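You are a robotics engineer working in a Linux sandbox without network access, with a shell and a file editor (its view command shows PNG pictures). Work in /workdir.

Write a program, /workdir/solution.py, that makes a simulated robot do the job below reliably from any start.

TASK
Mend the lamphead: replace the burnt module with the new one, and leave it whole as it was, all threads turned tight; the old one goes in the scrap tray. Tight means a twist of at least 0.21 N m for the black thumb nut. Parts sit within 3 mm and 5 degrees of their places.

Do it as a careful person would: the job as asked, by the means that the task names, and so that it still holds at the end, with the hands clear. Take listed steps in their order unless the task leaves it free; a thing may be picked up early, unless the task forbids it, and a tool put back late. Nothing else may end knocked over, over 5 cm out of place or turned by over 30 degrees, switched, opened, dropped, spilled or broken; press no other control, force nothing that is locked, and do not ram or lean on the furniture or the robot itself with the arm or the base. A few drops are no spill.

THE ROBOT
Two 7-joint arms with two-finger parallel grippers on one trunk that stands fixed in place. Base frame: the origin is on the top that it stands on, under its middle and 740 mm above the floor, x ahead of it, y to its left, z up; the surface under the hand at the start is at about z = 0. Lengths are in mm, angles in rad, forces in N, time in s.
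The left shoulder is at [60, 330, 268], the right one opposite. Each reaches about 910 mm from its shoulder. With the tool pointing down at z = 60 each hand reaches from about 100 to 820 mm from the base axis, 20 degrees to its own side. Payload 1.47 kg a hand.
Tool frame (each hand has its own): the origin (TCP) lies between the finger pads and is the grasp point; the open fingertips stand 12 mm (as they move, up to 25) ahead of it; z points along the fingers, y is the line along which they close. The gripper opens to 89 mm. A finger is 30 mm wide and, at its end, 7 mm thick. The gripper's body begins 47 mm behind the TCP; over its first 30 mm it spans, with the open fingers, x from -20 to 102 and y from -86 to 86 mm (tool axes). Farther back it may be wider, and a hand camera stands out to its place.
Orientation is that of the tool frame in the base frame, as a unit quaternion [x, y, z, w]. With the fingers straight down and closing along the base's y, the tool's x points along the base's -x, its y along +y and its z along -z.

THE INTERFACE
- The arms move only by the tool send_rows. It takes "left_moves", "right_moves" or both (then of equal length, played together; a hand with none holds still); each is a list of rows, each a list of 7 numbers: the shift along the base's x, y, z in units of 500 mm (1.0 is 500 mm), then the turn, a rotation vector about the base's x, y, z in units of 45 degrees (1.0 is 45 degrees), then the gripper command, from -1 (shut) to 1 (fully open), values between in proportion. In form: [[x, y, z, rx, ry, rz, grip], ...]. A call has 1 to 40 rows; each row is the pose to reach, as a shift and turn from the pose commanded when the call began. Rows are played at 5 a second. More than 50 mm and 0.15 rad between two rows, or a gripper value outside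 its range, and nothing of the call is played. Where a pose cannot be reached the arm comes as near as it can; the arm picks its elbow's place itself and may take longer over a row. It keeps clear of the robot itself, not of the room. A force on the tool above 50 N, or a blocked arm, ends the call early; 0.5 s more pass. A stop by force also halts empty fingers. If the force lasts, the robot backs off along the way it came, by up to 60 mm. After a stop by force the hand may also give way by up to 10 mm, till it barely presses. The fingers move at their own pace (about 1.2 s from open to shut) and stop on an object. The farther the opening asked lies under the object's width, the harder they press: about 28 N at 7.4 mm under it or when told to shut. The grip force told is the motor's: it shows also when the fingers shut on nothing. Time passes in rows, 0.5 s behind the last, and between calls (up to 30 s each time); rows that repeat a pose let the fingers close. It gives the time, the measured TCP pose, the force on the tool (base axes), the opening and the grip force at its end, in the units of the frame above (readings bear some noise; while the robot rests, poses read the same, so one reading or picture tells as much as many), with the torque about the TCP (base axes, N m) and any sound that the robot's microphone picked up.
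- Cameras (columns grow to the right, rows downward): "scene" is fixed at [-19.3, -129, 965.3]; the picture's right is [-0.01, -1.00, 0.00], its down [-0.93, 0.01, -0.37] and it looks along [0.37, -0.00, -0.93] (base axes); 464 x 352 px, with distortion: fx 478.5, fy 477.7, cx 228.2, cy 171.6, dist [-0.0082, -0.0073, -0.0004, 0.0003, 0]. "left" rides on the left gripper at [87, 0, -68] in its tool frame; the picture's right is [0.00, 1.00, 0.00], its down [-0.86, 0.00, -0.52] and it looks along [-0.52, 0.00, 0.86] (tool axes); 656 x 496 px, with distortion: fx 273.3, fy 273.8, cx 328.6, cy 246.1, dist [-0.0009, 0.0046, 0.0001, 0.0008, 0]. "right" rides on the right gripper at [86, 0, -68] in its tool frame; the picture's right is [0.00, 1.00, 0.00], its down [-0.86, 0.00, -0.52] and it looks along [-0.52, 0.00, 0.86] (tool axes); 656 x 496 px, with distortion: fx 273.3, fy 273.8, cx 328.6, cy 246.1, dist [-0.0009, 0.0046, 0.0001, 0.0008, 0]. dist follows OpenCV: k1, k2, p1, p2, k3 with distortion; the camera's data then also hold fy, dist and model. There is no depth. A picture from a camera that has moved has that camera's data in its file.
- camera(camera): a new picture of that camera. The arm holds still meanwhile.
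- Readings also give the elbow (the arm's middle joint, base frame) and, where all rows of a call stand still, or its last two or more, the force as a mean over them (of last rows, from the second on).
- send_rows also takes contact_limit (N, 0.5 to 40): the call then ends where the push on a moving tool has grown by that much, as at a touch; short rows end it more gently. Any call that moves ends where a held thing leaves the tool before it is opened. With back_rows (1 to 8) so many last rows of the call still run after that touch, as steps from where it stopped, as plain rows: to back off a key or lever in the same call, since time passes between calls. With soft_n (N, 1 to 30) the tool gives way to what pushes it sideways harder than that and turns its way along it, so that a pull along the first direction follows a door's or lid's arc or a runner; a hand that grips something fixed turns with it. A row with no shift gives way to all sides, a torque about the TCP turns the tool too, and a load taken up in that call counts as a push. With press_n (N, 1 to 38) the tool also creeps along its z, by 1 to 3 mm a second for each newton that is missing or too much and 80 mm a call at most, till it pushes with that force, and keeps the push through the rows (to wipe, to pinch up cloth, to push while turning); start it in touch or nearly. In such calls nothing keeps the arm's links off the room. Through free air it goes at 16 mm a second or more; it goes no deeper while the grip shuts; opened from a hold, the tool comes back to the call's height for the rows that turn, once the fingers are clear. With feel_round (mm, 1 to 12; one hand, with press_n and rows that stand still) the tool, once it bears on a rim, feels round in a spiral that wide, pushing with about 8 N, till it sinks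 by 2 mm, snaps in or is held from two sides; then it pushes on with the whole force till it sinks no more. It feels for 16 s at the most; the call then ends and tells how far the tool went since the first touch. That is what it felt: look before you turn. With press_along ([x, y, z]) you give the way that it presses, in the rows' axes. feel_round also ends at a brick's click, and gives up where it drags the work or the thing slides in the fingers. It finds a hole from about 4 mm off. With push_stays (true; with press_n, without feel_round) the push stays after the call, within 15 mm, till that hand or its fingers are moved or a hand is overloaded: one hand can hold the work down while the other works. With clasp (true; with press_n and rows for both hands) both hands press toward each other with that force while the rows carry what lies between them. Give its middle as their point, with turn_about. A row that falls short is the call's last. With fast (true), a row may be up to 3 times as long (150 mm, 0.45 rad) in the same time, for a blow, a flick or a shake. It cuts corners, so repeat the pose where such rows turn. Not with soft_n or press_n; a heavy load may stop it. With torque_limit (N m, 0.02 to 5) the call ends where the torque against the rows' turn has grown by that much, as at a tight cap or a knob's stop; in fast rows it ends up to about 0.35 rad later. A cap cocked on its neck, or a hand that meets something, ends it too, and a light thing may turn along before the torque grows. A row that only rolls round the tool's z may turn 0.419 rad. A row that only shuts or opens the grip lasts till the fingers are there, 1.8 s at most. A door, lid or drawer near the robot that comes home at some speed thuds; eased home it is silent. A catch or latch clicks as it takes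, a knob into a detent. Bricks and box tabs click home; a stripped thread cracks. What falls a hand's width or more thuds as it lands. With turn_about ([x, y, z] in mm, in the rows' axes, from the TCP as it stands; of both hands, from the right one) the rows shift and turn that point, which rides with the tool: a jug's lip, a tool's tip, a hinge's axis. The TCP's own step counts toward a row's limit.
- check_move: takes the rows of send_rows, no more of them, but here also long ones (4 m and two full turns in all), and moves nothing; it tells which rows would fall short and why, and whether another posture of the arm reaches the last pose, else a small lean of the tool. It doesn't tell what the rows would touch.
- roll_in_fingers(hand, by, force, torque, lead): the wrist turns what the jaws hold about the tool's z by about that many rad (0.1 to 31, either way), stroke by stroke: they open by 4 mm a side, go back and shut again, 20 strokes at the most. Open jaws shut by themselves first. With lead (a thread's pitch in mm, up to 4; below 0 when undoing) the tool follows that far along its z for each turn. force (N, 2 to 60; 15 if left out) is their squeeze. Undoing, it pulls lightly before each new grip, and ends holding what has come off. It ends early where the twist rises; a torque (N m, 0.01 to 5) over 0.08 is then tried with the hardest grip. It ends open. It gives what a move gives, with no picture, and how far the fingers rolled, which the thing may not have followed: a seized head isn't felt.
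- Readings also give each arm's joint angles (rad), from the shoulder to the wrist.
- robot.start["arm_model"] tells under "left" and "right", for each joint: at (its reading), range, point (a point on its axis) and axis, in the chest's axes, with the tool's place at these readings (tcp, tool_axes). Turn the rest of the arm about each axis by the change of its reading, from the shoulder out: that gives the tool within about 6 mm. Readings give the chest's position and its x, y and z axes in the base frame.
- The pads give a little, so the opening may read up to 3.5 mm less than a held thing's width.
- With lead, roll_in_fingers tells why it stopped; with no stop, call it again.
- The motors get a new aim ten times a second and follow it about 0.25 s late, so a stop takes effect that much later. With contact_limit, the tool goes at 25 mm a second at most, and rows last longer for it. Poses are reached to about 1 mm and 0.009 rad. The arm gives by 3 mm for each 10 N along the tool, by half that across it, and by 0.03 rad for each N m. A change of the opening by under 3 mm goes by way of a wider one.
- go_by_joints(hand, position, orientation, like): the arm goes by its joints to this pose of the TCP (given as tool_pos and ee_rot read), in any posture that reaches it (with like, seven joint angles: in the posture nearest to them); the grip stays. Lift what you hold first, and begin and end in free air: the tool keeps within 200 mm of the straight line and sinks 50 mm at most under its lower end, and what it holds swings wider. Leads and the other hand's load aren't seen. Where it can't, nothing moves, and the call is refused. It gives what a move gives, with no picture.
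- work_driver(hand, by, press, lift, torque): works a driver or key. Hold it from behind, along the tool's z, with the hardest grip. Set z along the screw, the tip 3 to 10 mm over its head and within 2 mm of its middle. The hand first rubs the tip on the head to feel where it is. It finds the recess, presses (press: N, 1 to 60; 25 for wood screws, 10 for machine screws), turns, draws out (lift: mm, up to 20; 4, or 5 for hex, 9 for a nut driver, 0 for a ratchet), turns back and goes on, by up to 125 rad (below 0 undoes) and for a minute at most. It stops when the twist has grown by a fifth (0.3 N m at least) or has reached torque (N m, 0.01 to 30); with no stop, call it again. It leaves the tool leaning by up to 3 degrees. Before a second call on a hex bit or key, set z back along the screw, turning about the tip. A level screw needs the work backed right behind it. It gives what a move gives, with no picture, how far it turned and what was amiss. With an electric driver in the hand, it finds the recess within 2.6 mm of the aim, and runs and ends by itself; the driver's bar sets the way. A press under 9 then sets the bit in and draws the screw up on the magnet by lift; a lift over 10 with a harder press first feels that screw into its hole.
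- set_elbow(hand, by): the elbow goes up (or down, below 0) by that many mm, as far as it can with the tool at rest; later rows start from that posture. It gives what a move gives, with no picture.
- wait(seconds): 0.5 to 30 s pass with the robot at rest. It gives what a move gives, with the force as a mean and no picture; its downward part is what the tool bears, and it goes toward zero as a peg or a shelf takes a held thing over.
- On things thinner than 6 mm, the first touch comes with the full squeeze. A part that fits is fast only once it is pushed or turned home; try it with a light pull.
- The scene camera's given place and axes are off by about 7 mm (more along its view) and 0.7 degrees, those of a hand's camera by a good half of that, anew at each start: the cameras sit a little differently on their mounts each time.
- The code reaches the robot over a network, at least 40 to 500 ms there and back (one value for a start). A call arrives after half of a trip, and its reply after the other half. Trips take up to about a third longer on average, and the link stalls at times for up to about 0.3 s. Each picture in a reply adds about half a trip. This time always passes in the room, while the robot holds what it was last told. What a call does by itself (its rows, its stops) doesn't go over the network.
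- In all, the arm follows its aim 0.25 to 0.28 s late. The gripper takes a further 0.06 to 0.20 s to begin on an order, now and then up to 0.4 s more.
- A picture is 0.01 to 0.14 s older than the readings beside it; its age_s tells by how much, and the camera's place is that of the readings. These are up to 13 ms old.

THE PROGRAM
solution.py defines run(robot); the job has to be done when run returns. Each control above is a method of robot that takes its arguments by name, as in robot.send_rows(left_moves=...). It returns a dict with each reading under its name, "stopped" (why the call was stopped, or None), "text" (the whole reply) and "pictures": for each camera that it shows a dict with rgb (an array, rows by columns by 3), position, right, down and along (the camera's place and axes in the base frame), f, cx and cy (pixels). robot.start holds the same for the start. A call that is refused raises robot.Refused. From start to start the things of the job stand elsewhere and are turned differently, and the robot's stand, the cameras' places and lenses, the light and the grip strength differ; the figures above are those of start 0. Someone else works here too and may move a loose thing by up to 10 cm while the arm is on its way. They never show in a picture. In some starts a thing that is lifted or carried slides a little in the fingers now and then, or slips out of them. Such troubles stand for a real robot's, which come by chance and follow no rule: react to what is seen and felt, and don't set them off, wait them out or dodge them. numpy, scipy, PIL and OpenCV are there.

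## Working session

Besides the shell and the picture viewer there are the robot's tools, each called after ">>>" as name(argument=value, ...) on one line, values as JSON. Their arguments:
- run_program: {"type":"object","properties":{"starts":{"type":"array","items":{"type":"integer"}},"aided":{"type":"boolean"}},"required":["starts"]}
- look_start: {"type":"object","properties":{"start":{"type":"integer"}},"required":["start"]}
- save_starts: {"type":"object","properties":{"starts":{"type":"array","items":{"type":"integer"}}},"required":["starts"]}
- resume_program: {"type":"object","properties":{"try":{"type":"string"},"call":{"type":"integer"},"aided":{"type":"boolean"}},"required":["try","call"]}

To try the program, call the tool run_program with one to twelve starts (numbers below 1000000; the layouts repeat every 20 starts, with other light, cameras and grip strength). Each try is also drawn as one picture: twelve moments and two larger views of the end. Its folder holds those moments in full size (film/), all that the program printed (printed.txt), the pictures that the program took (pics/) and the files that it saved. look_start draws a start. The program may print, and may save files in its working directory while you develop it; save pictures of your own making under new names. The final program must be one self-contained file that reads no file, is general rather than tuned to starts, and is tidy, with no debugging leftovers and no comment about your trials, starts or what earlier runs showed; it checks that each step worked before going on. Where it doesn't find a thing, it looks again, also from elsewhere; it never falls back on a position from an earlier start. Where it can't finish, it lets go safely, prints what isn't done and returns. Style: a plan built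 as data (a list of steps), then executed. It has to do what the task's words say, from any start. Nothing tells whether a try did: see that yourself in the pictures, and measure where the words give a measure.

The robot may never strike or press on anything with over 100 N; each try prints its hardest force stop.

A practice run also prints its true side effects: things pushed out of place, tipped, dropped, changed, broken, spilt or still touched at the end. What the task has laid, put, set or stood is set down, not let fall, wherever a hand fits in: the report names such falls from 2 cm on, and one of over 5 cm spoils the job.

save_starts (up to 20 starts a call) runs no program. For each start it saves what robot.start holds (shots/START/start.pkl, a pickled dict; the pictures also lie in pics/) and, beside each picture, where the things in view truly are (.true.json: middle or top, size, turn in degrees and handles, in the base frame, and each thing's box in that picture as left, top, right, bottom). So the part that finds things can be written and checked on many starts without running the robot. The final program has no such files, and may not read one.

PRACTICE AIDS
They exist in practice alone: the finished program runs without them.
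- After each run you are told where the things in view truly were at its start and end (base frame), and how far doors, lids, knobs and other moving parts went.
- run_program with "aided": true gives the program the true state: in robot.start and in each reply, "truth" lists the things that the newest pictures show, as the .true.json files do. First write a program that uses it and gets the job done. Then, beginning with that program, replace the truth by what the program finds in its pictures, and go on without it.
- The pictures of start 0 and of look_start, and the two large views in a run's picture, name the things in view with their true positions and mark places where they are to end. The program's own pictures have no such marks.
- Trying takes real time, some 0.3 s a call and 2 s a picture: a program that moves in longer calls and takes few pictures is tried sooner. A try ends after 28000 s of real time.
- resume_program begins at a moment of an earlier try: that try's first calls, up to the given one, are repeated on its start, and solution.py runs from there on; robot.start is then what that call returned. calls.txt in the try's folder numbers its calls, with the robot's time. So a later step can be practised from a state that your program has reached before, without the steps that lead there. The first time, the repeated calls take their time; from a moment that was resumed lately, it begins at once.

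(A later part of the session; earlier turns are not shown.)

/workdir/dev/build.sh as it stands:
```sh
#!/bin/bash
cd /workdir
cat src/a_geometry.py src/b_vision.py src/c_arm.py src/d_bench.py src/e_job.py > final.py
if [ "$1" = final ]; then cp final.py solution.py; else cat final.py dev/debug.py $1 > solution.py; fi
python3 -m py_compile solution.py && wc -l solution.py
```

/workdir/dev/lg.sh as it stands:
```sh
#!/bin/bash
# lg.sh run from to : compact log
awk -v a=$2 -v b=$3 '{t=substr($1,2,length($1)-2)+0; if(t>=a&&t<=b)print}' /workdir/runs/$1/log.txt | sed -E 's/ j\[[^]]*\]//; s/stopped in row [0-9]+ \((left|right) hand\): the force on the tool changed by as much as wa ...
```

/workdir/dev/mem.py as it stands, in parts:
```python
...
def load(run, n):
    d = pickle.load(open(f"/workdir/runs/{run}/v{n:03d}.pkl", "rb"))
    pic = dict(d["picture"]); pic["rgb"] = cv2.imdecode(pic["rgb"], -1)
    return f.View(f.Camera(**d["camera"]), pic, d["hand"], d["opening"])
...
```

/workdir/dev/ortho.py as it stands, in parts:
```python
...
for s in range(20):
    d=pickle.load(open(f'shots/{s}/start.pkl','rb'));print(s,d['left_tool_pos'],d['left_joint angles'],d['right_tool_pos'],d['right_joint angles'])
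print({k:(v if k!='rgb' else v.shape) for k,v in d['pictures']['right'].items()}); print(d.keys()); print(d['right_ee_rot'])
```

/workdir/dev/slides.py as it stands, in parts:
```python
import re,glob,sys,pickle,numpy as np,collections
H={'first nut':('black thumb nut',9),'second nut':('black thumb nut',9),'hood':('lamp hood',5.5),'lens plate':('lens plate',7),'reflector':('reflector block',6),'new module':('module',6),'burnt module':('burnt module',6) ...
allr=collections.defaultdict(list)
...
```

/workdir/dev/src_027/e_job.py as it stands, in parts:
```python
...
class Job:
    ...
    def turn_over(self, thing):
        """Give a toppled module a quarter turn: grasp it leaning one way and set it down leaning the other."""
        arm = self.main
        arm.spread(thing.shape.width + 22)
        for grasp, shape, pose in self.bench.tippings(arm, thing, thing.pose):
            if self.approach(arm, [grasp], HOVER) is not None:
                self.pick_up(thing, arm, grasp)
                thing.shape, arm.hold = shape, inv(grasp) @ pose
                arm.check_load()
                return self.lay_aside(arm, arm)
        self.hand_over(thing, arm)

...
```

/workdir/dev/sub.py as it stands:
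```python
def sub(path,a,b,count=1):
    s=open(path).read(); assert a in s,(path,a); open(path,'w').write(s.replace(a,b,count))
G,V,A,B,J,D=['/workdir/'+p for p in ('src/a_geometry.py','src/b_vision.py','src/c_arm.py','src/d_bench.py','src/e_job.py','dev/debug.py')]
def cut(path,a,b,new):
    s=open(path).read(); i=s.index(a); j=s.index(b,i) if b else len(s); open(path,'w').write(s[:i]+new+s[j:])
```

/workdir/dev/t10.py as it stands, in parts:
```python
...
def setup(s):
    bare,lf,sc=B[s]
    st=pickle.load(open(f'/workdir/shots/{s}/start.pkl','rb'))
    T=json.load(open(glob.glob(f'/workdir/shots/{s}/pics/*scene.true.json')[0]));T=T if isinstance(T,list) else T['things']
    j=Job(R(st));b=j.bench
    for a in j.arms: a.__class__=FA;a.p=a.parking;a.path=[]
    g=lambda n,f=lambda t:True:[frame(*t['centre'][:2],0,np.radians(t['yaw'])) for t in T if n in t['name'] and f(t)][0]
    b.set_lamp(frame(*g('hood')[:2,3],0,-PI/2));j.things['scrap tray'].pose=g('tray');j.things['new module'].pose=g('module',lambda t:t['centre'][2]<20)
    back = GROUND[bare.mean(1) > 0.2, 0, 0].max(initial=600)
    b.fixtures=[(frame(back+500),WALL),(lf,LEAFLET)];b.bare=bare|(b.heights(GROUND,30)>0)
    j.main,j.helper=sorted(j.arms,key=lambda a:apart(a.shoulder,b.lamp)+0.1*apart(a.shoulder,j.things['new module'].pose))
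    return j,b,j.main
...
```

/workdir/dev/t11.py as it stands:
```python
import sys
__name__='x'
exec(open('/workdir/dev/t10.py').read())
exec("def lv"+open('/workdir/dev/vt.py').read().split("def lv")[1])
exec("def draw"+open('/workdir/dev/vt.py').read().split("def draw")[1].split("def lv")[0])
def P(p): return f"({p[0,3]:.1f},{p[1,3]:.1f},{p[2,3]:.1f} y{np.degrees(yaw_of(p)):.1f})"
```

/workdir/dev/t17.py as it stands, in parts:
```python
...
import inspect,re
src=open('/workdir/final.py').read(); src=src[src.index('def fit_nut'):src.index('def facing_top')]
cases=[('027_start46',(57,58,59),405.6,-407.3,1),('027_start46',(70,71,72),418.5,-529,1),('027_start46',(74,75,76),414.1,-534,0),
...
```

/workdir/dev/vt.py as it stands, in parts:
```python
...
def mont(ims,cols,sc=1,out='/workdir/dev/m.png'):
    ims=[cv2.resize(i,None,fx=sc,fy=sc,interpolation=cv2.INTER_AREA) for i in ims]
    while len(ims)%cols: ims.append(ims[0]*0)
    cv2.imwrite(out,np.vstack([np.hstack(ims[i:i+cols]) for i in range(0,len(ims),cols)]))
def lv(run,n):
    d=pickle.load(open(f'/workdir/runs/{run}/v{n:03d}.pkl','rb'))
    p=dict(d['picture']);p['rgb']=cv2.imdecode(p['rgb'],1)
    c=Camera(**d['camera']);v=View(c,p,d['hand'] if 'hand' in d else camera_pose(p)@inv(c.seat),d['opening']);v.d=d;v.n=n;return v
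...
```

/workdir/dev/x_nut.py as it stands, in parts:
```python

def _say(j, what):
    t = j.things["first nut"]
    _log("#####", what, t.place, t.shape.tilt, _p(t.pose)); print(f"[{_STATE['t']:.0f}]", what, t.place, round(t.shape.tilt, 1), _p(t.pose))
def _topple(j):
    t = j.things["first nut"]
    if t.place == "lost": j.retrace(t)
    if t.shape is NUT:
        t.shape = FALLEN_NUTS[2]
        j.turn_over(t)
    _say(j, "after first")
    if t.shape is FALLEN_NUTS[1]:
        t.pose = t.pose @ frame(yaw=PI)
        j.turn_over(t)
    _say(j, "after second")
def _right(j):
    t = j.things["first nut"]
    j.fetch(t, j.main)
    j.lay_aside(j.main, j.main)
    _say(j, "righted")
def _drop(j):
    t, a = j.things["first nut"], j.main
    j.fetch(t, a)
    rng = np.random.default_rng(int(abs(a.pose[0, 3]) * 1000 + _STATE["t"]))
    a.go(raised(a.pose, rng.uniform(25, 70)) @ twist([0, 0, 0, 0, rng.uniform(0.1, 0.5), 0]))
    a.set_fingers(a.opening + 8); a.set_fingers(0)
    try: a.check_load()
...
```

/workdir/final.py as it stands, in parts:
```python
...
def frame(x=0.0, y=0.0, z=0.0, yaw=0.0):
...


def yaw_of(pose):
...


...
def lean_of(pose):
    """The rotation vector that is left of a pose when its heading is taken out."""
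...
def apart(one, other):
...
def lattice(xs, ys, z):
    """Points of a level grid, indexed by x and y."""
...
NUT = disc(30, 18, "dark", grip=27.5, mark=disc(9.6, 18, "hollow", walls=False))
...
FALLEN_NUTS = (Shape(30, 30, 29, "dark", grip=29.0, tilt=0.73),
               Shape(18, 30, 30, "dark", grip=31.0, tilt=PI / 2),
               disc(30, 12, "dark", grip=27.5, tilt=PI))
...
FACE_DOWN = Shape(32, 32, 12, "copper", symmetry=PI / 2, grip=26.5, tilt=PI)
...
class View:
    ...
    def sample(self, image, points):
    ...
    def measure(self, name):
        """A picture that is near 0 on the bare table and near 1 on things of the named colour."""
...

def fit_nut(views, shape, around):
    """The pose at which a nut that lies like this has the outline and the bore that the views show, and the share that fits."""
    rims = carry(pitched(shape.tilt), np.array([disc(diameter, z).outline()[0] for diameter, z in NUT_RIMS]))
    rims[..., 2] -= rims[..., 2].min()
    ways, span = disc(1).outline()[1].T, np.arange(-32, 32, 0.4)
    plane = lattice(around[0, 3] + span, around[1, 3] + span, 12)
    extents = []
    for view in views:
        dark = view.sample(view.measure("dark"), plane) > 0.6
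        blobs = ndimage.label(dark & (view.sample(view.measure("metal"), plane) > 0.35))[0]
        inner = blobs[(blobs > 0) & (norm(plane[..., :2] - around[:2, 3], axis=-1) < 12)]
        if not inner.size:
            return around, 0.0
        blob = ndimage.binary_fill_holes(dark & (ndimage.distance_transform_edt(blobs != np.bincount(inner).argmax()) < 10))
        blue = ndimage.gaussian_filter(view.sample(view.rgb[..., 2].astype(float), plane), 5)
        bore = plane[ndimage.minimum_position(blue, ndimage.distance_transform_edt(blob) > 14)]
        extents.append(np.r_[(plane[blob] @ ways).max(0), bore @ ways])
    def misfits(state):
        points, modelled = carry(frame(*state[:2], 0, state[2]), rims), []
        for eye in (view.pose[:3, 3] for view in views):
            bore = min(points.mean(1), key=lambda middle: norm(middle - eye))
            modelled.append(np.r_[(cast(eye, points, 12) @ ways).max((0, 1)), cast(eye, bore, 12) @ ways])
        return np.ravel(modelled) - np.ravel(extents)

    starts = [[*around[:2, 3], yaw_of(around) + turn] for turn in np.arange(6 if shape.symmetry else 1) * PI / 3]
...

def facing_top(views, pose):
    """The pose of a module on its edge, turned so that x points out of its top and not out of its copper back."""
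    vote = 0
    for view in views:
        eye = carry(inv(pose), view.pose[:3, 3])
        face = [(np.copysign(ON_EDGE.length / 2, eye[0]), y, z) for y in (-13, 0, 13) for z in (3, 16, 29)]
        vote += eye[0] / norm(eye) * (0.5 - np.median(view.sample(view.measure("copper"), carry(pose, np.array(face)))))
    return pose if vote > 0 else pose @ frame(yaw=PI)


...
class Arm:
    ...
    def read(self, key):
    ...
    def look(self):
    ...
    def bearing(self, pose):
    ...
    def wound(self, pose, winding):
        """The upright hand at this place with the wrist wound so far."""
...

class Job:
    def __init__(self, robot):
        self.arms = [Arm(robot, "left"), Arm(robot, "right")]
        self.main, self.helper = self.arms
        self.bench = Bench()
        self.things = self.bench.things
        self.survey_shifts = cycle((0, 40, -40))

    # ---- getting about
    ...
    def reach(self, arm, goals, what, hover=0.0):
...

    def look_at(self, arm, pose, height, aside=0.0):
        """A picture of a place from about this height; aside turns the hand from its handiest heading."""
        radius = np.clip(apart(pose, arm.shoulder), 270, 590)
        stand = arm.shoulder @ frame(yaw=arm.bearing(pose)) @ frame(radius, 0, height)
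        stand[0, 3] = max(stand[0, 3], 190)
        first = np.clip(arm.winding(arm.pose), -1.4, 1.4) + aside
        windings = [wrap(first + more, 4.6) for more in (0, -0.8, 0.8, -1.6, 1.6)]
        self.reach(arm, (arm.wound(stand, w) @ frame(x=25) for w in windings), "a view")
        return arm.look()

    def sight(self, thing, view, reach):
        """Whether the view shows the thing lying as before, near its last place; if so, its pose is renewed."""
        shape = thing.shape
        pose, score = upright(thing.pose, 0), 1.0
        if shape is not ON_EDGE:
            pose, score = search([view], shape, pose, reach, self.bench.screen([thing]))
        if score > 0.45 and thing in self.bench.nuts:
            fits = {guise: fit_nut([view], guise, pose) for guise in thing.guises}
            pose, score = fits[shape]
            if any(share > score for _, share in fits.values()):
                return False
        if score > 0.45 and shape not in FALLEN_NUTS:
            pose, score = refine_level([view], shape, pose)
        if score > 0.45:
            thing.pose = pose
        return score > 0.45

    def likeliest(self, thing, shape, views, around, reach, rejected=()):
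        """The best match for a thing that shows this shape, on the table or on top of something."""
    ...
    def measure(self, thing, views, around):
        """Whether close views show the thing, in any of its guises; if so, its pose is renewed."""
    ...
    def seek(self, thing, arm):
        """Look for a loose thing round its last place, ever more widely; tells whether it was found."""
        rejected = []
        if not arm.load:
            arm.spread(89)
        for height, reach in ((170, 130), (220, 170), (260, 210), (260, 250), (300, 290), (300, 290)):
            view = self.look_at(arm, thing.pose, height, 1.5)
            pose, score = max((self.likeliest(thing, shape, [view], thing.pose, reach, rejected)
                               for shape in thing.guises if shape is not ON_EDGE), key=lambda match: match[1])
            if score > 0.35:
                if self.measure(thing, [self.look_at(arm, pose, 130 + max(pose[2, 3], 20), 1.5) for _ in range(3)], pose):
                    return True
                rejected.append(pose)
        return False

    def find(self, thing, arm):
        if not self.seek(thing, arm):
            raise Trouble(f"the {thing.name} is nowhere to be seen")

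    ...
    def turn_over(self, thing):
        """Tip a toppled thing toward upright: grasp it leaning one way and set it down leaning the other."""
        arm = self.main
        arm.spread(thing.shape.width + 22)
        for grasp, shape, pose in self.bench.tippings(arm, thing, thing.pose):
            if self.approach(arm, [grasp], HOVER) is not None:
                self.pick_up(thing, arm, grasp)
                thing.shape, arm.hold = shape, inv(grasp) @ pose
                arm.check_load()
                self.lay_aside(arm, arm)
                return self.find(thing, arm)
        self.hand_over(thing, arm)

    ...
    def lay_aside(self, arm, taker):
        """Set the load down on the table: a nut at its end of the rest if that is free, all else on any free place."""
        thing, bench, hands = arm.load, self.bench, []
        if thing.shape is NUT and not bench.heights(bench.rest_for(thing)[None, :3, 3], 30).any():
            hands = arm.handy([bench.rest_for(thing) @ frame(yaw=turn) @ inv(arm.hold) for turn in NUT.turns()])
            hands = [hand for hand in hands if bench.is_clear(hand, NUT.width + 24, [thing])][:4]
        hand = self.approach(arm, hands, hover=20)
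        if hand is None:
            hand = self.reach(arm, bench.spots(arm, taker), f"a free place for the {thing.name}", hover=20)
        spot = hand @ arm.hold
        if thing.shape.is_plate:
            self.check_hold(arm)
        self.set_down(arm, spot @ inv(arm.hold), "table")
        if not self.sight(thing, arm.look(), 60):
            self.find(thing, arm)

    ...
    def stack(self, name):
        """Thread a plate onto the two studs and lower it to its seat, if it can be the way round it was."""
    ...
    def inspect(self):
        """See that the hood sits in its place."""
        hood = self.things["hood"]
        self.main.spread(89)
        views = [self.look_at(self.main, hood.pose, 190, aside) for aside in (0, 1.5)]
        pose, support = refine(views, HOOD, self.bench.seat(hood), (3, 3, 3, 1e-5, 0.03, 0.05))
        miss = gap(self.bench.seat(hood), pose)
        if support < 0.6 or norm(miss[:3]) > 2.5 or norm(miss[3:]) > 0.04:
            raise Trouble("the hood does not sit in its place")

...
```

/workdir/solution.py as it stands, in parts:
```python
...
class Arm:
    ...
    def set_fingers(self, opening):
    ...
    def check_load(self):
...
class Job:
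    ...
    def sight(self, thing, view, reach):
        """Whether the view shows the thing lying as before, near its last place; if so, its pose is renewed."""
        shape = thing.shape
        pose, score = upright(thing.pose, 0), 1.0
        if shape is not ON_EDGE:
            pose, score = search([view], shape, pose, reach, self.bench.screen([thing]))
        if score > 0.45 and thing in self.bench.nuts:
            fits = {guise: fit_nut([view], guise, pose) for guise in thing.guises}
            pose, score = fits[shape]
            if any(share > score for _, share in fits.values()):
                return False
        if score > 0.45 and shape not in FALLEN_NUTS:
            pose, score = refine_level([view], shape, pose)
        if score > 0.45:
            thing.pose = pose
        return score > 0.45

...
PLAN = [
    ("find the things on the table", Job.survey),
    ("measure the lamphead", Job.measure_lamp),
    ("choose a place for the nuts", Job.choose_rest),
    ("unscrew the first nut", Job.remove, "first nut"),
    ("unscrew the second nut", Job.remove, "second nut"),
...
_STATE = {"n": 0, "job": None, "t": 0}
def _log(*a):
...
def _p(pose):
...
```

```bash
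cd /workdir; dev/lg.sh 029_start5 545 660 170 | grep -vE 'move|no way' | head -60
```

```text
[549] raise_elbow -> None  @(370.6,-524.6,64.9 y150.3 l0,-30.0) op29.3 F[0.4, 0.3, -0.1]
[556] set_fingers 44 -> None  @(369.9,-526.5,29.3 y149.7 l0.1,-30.0) op44.3 F[-0.7, 0.4, -0.9]
[557] look 34 (370,-526.3,81.6 y149.8 l0,-29.9) nut[358, -522, 9]y104.0t180
[557] search [view34] dark (359.2,-520.5,0.0 y149.8) 60 . -> [(364,-525.7,0.0 y149.8) 0.83] 
[557] fit_nut [view34] dark (364,-525.7,0.0 y149.8) -> [(368.6,-528.1,0.0 y174.4) 0.60] 
[557] fit_nut [view34] dark0.7 (364,-525.7,0.0 y149.8) -> [(366.2,-526.8,0.0 y-29.1) 0.58] 
[557] fit_nut [view34] dark1.6 (364,-525.7,0.0 y149.8) -> [(360.2,-522.9,0.0 y-33.8) 0.64] 
[557] fit_nut [view34] dark3.1 (364,-525.7,0.0 y149.8) -> [(368.7,-528.1,0.0 y135.0) 0.53] 
[557] sight . first nut view34 60 -> False (359.2,-520.5,0.0 y149.8)dark tilt0.0
[565] look 35 (369.9,-497.4,169.4 y63.8 l-0.2,-0.3) nut[358, -522, 9]y104.0t180
[565] search [view35] dark (359.2,-520.5,0.0 y149.8) 130 . -> [(358,-523.7,0.0 y149.8) 0.98] 
[565] search [view35] dark0.7 (359.2,-520.5,0.0 y149.8) 130 . -> [(356,-523.7,0.0 y-134.6) 0.80] 
[565] search [view35] dark1.6 (359.2,-520.5,0.0 y149.8) 130 . -> [(355.7,-524,0.0 y153.0) 0.91] 
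[565] search [view35] dark3.1 (359.2,-520.5,0.0 y149.8) 130 . -> [(358,-521.7,0.0 y149.8) 0.99] 
[569] look 36 (379.2,-512,150.3 y26.7 l0.2,-0.1) nut[358, -522, 9]y104.0t180
[571] look 37 (380.4,-509.9,150.3 y27.1 l-0,0.4) nut[358, -522, 9]y104.0t180
[574] look 38 (380.1,-510.5,150.4 y27.1 l0.2,-0.1) nut[358, -522, 9]y104.0t180
[574] search [view36 view37 view38] dark (358,-521.7,0.0 y149.8) 10 . -> [(356.8,-522.9,0.0 y149.8) 0.99] 
[574] fit_nut [view36 view37 view38] dark (356.8,-522.9,0.0 y149.8) -> [(356.5,-522.5,0.0 y163.1) 0.87] 
[574] search [view36 view37 view38] dark0.7 (358,-521.7,0.0 y149.8) 10 . -> [(354.8,-522.9,0.0 y-134.6) 0.80] 
[574] fit_nut [view36 view37 view38] dark0.7 (354.8,-522.9,0.0 y-134.6) -> [(354.4,-525.5,0.0 y58.5) 0.60] 
[574] search [view36 view37 view38] dark1.6 (358,-521.7,0.0 y149.8) 10 . -> [(354.5,-523.2,0.0 y153.0) 0.92] 
[574] fit_nut [view36 view37 view38] dark1.6 (354.5,-523.2,0.0 y153.0) -> [(362,-518.7,0.0 y-146.0) 0.55] 
[574] search [view36 view37 view38] dark3.1 (358,-521.7,0.0 y149.8) 10 . -> [(358.8,-520.9,0.0 y149.8) 0.99] 
[574] fit_nut [view36 view37 view38] dark3.1 (358.8,-520.9,0.0 y149.8) -> [(357.1,-522.1,0.0 y135.0) 0.72] 
[574] measure . first nut [view36 view37 view38] (358,-521.7,0.0 y149.8) -> True (356.5,-522.5,0.0 y163.1)dark tilt0.0
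[578] look 39 (378.5,-512.2,168.5 y26.6 l-0.2,-0.3) nut[358, -522, 9]y104.0t180
[578] search [view39] dark (356.5,-522.5,0.0 y163.1) 130 . -> [(357.3,-521.7,0.0 y163.1) 0.99] 
[578] search [view39] dark0.7 (356.5,-522.5,0.0 y163.1) 130 . -> [(355.3,-523.7,0.0 y-135.1) 0.80] 
[578] search [view39] dark1.6 (356.5,-522.5,0.0 y163.1) 130 . -> [(355,-524,0.0 y104.2) 0.91] 
[578] search [view39] dark3.1 (356.5,-522.5,0.0 y163.1) 130 . -> [(357.3,-521.7,0.0 y163.1) 0.99] 
[582] look 40 (380.5,-508.7,150.8 y26.6 l-0.1,0.4) nut[358, -522, 9]y104.0t180
[584] look 41 (380.1,-511,149.6 y27.1 l0.2,-0.1) nut[358, -522, 9]y104.0t180
[586] look 42 (379.3,-510.4,150.1 y26.6 l0.1,-0.0) nut[358, -522, 9]y104.0t180
[586] search [view40 view41 view42] dark (357.3,-521.7,0.0 y163.1) 10 . -> [(356,-522.9,0.0 y163.1) 0.98] 
[586] fit_nut [view40 view41 view42] dark (356,-522.9,0.0 y163.1) -> [(356.4,-522.5,0.0 y151.9) 0.88] 
[586] search [view40 view41 view42] dark0.7 (357.3,-521.7,0.0 y163.1) 10 . -> [(356,-522.9,0.0 y-121.3) 0.80] 
[586] fit_nut [view40 view41 view42] dark0.7 (356,-522.9,0.0 y-121.3) -> [(354.3,-525.6,0.0 y57.9) 0.60] 
[586] search [view40 view41 view42] dark1.6 (357.3,-521.7,0.0 y163.1) 10 . -> [(355.8,-523.2,0.0 y104.2) 0.91] 
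[586] fit_nut [view40 view41 view42] dark1.6 (355.8,-523.2,0.0 y104.2) -> [(354.3,-517.2,0.0 y121.1) 0.56] 
[586] search [view40 view41 view42] dark3.1 (357.3,-521.7,0.0 y163.1) 10 . -> [(358,-520.9,0.0 y163.1) 0.99] 
[586] fit_nut [view40 view41 view42] dark3.1 (358,-520.9,0.0 y163.1) -> [(357,-522.2,0.0 y-180.0) 0.74] 
[586] measure . first nut [view40 view41 view42] (357.3,-521.7,0.0 y163.1) -> True (356.4,-522.5,0.0 y151.9)dark tilt0.0
[586] ##### after second table 0.0 (356.4,-522.5,0.0 y151.9)
[586] ===== right
[598] raise_elbow -> None  @(357.3,-522.4,71.1 y152.1 l-0.3,-0.1) op51.2 F[-0.1, 0.6, -0.5]
[598] look 43 (357.3,-522.4,71.1 y152.1 l-0.3,-0.1) nut[358, -522, 9]y104.0t180
[598] search [view43] dark (356.4,-522.5,0.0 y151.9) 110 . -> [(361.2,-523.8,0.0 y151.9) 0.99] 
[598] fit_nut [view43] dark (361.2,-523.8,0.0 y151.9) -> [(358.1,-522.2,0.0 y56.3) 0.58] 
[598] fit_nut [view43] dark0.7 (361.2,-523.8,0.0 y151.9) -> [(362,-524.1,0.0 y154.1) 0.73] 
[598] fit_nut [view43] dark1.6 (361.2,-523.8,0.0 y151.9) -> [(363.4,-525.2,0.0 y-33.6) 0.33] 
[598] fit_nut [view43] dark3.1 (361.2,-523.8,0.0 y151.9) -> [(358,-522.1,0.0 y151.9) 0.92] 
[598] sight . first nut view43 110 -> False (356.4,-522.5,0.0 y151.9)dark tilt0.0
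[605] look 44 (368.2,-498.3,168.3 y66.2 l-0,0.2) nut[358, -522, 9]y104.0t180
[605] search [view44] dark (356.4,-522.5,0.0 y151.9) 130 . -> [(357.2,-523.8,0.0 y151.9) 0.98] 
[605] search [view44] dark0.7 (356.4,-522.5,0.0 y151.9) 130 . -> [(357.2,-523.8,0.0 y117.1) 0.82] 
[605] search [view44] dark1.6 (356.4,-522.5,0.0 y151.9) 130 . -> [(356.9,-524,0.0 y170.7) 0.91] 
[605] search [view44] dark3.1 (356.4,-522.5,0.0 y151.9) 130 . -> [(359.2,-521.8,0.0 y151.9) 0.99] 
[610] look 45 (380.4,-511.1,150.7 y26.7 l0.2,0.1) nut[358, -522, 9]y104.0t180
[612] look 46 (380.1,-511,149.6 y27.2 l-0.1,-0.1) nut[358, -522, 9]y104.0t180
```

```bash
cd /workdir; dev/lg.sh 029_start5 565 574 260 | grep -E 'no way|move' | head; cat > dev/t20.py <<'EOF'
exec(open('/workdir/dev/t11.py').read())
cases=[('029_start2',(21,23,24,25),402,437,2),('029_start5',(34,36,43),358,-522,3),('029_start12',(22,23),440,-540,2)]
ims=[]
for R,ns,x,y,k in cases:
    for n in ns:
        v=lv(R,n); span=np.arange(-32,32,.4); plane=lattice(x+span,y+span,12)
        rgb=np.stack([v.sample(v.rgb[...,c].astype(float),plane) for c in (2,1,0)],-1)
        d=v.sample(v.measure('dark'),plane); c=v.sample(v.measure('metal'),plane)
        g=lambda a: cv2.cvtColor((np.clip(a,0,1)*255).astype(np.uint8),cv2.COLOR_GRAY2BGR)
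        D=g(d); D[d<0.6,2]=0; C=g(c*0.66+.33); C[c<0.35,2]=0
        ims.append(np.vstack([((rgb/255)**.6*255).astype(np.uint8),D,C]))
mont(ims,9)
EOF
python3 dev/t20.py
```

```text
[565] move (370.3,-498.1,170.0 y63.7) -> None  @(369.9,-497.4,169.4 y63.8 l-0.2,-0.3) op88.4 F[0.9, 0.7, 0.3]
[565]   no way (347.3,-544.3,150.0 y-115.3) 30 right hand would fall short: row 27, 28, 29, 30 (row 27: joint 6, 7 at its end (1 is at the shoulder); short by 3.0 mm and 0.209 rad; another posture of the arm reaches t
[565]   no way (347.3,-544.3,150.0 y-115.3) 30 right hand would fall short: row 27, 28, 29, 30 (row 27: joint 6, 7 at its end (1 is at the shoulder); short by 8.0 mm and 0.209 rad; another posture of the arm reaches t
[565]   no way (347.3,-544.3,150.0 y-115.3) 30 right hand would fall short: row 26, 27, 28, 29, 30 (row 26: joint 6, 7 at its end (1 is at the shoulder); short by 4.0 mm and 0.052 rad; another posture of the arm reach
[569] move (380.3,-510.4,150.0 y26.9) -> None  @(379.2,-512,150.3 y26.7 l0.2,-0.1) op88.4 F[0, -0.2, 0.6]
[569]   no way (347.3,-544.3,150.0 y-115.3) 36 right hand would fall short: row 33, 34, 35, 36 (row 33: joint 6, 7 at its end (1 is at the shoulder); short by 3.0 mm and 0.209 rad; another posture of the arm reaches t
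[569]   no way (347.3,-544.3,150.0 y-115.3) 36 right hand would fall short: row 33, 34, 35, 36 (row 33: joint 6, 7 at its end (1 is at the shoulder); short by 8.0 mm and 0.227 rad; another posture of the arm reaches t
[569]   no way (347.3,-544.3,150.0 y-115.3) 36 right hand would fall short: row 33, 34, 35, 36 (row 33: joint 6, 7 at its end (1 is at the shoulder); short by 16.0 mm and 0.244 rad; another posture of the arm reaches 
[571] move (380.3,-510.4,150.0 y26.9) -> None  @(380.4,-509.9,150.3 y27.1 l-0,0.4) op88.4 F[0.2, 0, 0.2]
[571]   no way (347.3,-544.3,150.0 y-115.3) 36 right hand would fall short: row 33, 34, 35, 36 (row 33: joint 6, 7 at its end (1 is at the shoulder); short by 3.0 mm and 0.209 rad; another posture of the arm reaches t
```

View /workdir/dev/m.png

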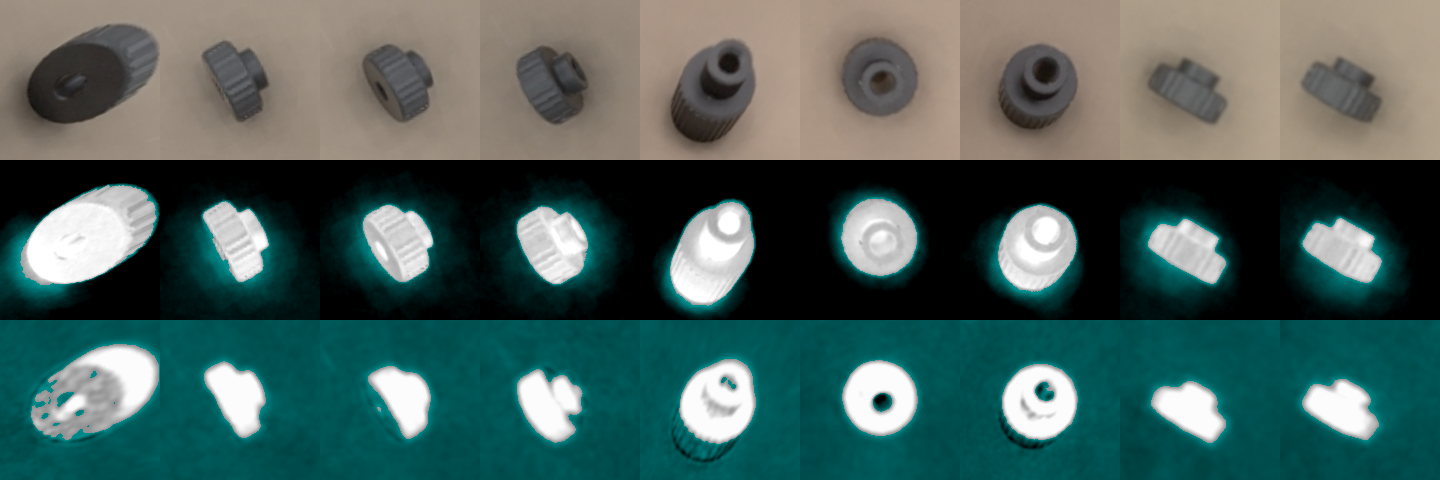

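```bash
cd /workdir; cat > /tmp/e5.py <<'EOF'
exec(open('/workdir/dev/sub.py').read())
sub(V,'''    extents = []
    for view in views:
        dark''','''    extents, telling = [], np.repeat([True, shape.tilt != PI / 2], ways.shape[1])
    for view in views:
        dark''')
sub(V,'''        return np.ravel(modelled) - np.ravel(extents)
''','''        return np.subtract(modelled, extents)[:, telling].ravel()
''')
cut(J,'    def look_at','    def sight','''    def look_at(self, arm, pose, height, winding=0.0):
        """A picture of a place from about this height, with the wrist wound about so far."""
        radius = np.clip(apart(pose, arm.shoulder), 270, 590)
        stand = arm.shoulder @ frame(yaw=arm.bearing(pose)) @ frame(radius, 0, height)
        stand[0, 3] = max(stand[0, 3], 190)
        windings = winding - np.copysign(1, winding) * np.array([0, 0.5, -0.5, 1.0, 1.6, -1.0, 2.2])
        self.reach(arm, (arm.wound(stand, winding) @ frame(x=25) for winding in windings), "a view")
        return arm.look()

''')
cut(J,'        for height, reach in ((170','    def find(','''        for height, reach, winding in OUTLOOKS:
            view = self.look_at(arm, thing.pose, height, winding)
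            pose, score = max((self.likeliest(thing, shape, [view], thing.pose, reach, rejected)
                               for shape in thing.guises if shape is FACE_DOWN or not shape.tilt), key=lambda match: match[1])
            if score > 0.35:
                views = [self.look_at(arm, pose, 130 + max(pose[2, 3], 20), winding) for winding in (-1.7, 0, 1.7)]
                if self.measure(thing, views, pose):
                    return True
                rejected.append(pose)
        return False

''')
sub(J,'''class Job:''','''# Views for a search, each wider than the last: height, reach and winding of the wrist.
OUTLOOKS = ((170, 130, -1.0), (220, 170, 1.5), (260, 210, 0.0), (260, 250, -1.7), (300, 290, 1.7), (300, 290, 0.0))


class Job:''')
sub(J,'''                self.lay_aside(arm, arm)
                return self.find(thing, arm)
''','''                return self.lay_aside(arm, arm)
''')
sub(J,'if not self.sight(thing, arm.look(), 60):','if thing.shape.tilt or not self.sight(thing, arm.look(), 60):')
sub(J,'190, aside) for aside in (0, 1.5)]','190, winding) for winding in (0.8, -0.8)]')
EOF
python3 /tmp/e5.py; dev/build.sh dev/x_nut.py
cat > dev/t22.py <<'EOF'
exec(open('/workdir/dev/t11.py').read())
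import re,sys
src=open('/workdir/final.py').read(); src=src[src.index('def fit_nut'):src.index('def facing_top')]
G=(NUT,*FALLEN_NUTS); C=[]
for f in sorted(glob.glob('/workdir/runs/029_*/log.txt')+glob.glob('/workdir/runs/030_*/log.txt')):
    R=f.split('/')[-2]; seen=set()
    for m in re.finditer(r'fit_nut \[([view\d ]+)\] dark \(([-\d.]+),([-\d.]+)',open(f).read()):
        ns=[int(x) for x in re.findall(r'\d+',m[1])]; p=frame(float(m[2]),float(m[3]))
        vs=[lv(R,n) for n in ns]
        T=[t for t in vs[0].d['truth'] if 'black thumb' in t['name'] and np.hypot(t['centre'][0]-p[0,3],t['centre'][1]-p[1,3])<20]
        if not T: continue
        k=int(np.argmin([abs(np.degrees(g.tilt)-T[0]['tilt']) for g in G]))
        key=(k,len(ns),round(p[0,3]/10),round(p[1,3]/10),round(vs[0].hand[2,3]/30),round(yaw_of(vs[0].hand)))
        if key not in seen: C.append((R,vs,p,k)); seen.add(key)
out={}
for dil in (10,14):
    exec(src.replace('< 10))',f'< {dil}))'))
    for i,(R,vs,p,k) in enumerate(C):
        F=[fit_nut(vs,s,p)[1] for s in G]
        out.setdefault(i,[]).append(' '.join(('*' if j==k else ' ')+f"{q:.2f}"[1:] for j,q in enumerate(F))+(' XX' if np.argmax(F)!=k else '   '))
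for i,(R,vs,p,k) in enumerate(C): print(R[4:],[v.n for v in vs],f"l{np.degrees(norm(lean_of(vs[0].hand))):.0f}",'|'.join(out[i]))
EOF
python3 dev/t22.py
```

```text
1746 solution.py
start12 [20] l0 *.91  .65  .69  .60   |*.86  .72  .58  .62   
start12 [21] l30  .54  .56 *.27  .17 XX| .53  .56 *.34  .52 XX
start12 [23, 24, 25] l0  .28  .25 *.68  .21   | .28  .25 *.70  .20   
start12 [36, 37, 38] l0 *.72  .47  .47  .59   |*.72  .47  .47  .59   
start12 [39] l0 *.87  .65  .75  .59   |*.87  .71  .67  .60   
start12 [53, 54, 55] l0  .56  .52  .37 *.79   | .56  .52  .37 *.79   
start12 [56] l30  .55  .61 *.87  .59   | .55  .60 *.67  .57   
start12 [58, 59, 60] l0  .25  .40 *.73  .20   | .25  .40 *.73  .20   
start12 [86, 87, 88] l0  .54 *.76  .57  .55   | .54 *.76  .57  .55   
start12 [102, 103, 104] l0  .60 *.75  .59  .61   | .60 *.75  .59  .61   
start2 [20] l0 *.93  .64  .66  .60   |*.90  .68  .66  .61   
start2 [21] l30  .24  .62 *.72  .22   | .20  .62 *.68  .18   
start2 [23, 24, 25] l0  .28  .30 *.85  .20   | .31  .44 *.85  .23   
start2 [38, 39, 40] l0  .29  .30 *.84  .21   | .29  .30 *.84  .21   
start2 [53, 54, 55] l0  .29  .30 *.82  .21   | .29  .30 *.82  .21   
start5 [20] l0 *.85  .66  .72  .61   |*.77  .75  .61  .65   
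start5 [21] l30  .53  .56 *.45  .52 XX| .54  .56 *.46  .53 XX
start5 [23, 24, 25] l0  .30  .27 *.70  .20   | .30  .27 *.71  .21   
start5 [34] l30  .60  .58  .52 *.53 XX| .60  .61  .53 *.53 XX
start5 [36, 37, 38] l0  .87  .60  .58 *.72 XX| .87  .60  .58 *.72 XX
start5 [43] l0  .58  .72  .66 *.92   | .42  .68  .65 *.91   
start5 [48] l0  .39  .71  .68 *.93   | .41  .69  .69 *.92   
start6 [20] l0 *.90  .66  .69  .60   |*.83  .75  .59  .63   
start6 [21] l30  .53  .60 *.41  .52 XX| .14  .64 *.40  .17 XX
start6 [23, 24, 25] l0  .30  .28 *.66  .21   | .34  .40 *.67  .22   
start6 [36] l30  .54  .64 *.86  .58   | .54  .64 *.69  .58   
start6 [38, 39, 40] l0  .28  .42 *.69  .22   | .28  .28 *.68  .23   
start6 [46] l30 *.76  .60  .41  .29   |*.78  .61  .36  .32   
start6 [48, 49, 50] l0 *.85  .50  .50  .67   |*.85  .50  .50  .67   
start6 [51] l0 *.87  .68  .78  .61   |*.80  .75  .60  .64   
start6 [54] l0 *.87  .66  .75  .60   |*.81  .74  .60  .64   
start6 [58, 59, 60] l0  .28  .30 *.70  .22   | .32  .44 *.70  .24   
start6 [76, 77, 78] l0  .29  .26 *.72  .21   | .32  .45 *.71  .22   
```

```bash
cd /workdir; python3 - <<'EOF'
exec(open('/workdir/dev/sub.py').read())
sub(J,'if any(share > score for _, share in fits.values()):','if any(share > score + 0.08 for _, share in fits.values()):')
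EOF
cat > dev/x_plate.py <<'EOF'

_go, _lift, _DONE = Arm.go, Arm.lift, set()
def _fall(self):
    print(f"[{_STATE['t']:.0f}] DROP", self.load.name, _p(self.pose @ self.hold)); _log("##### DROP", self.load.name, _p(self.pose @ self.hold))
    self.set_fingers(self.opening + 8); self.set_fingers(0); self.check_load()
def _rng(self): return np.random.default_rng(int(abs(self.pose[0, 3]) * 1000))
def _drop_lift(self, height):
    if self.load and self.load.shape.is_plate and height > 25 and (self.load.name, "lift") not in _DONE:
        _DONE.add((self.load.name, "lift")); rng = _rng(self)
        if rng.random() < 0.5:
            _lift(self, height * min(1, rng.uniform(0.6, 1.5))); _fall(self)
    _lift(self, height)
def _drop_go(self, *waypoints, **manner):
    if self.load and self.load.shape.is_plate and len(waypoints) > 4:
        seat = _STATE["job"].bench.seat(self.load)
        near = [i for i, w in enumerate(waypoints) if apart(w @ self.hold, seat) < 130]
        key = (self.load.name, "off" if near and near[0] == 0 else "on")
        if near and key not in _DONE:
            _DONE.add(key); rng = _rng(self)
            if rng.random() < 0.45:
                _go(self, *waypoints[:rng.choice(near) + 1], **manner); _fall(self)
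    _go(self, *waypoints, **manner)
_init = Job.__init__
def _job_init(self, robot): _init(self, robot); _STATE["job"] = self
Job.__init__ = _job_init
Arm.go, Arm.lift = _drop_go, _drop_lift
PLAN[8:] = [p for p in PLAN[8:] if p[1] in (Job.stack, Job.inspect)]
EOF
python3 - <<'EOF'
ind=lambda s:''.join('    '+l if l.strip() else l for l in s.splitlines(True))
open('/workdir/dev/x_both.py','w').write('''
_run2 = run
def run(robot):
    import os, re
    lamp = [t["centre"][:2] for t in robot.start["truth"] if t["name"] == "lamp hood"]
    here = np.round(robot.start["left_tool_pos"]).tolist()
    _log("cwd", os.getcwd(), lamp, here)
    exec(_NUT if any(norm(np.subtract(here, p)) < 4 for p in _NUT_STARTS) else _PLATE, globals())
    _run2(robot)
_NUT = %r
_PLATE = %r
_NUT_STARTS = %r
''' % (open('/workdir/dev/x_nut.py').read(), open('/workdir/dev/x_plate.py').read(),
  [__import__('pickle').load(open(f'/workdir/shots/{s}/start.pkl','rb'))['left_tool_pos'] for s in (2,5,6)]))
EOF
dev/build.sh dev/x_both.py; tail -1 solution.py; python3 -c "
import pickle
for s in (2,5,6,8,1,10,13,16,3): print(s,pickle.load(open(f'/workdir/shots/{s}/start.pkl','rb'))['left_tool_pos'])"
```

```text
1725 solution.py
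_NUT_STARTS = [[355.9, 295.9, 330.7], [388.0, -52.4, 291.2], [385.4, -69.6, 327.5]]
2 [355.9, 295.9, 330.7]
5 [388.0, -52.4, 291.2]
6 [385.4, -69.6, 327.5]
8 [462.1, -23.1, 316.3]
1 [384.6, 72.6, 326.3]
10 [388.5, 48.0, 305.1]
13 [507.8, -1.0, 292.8]
16 [360.9, 152.2, 374.7]
3 [398.0, 236.0, 299.3]
```

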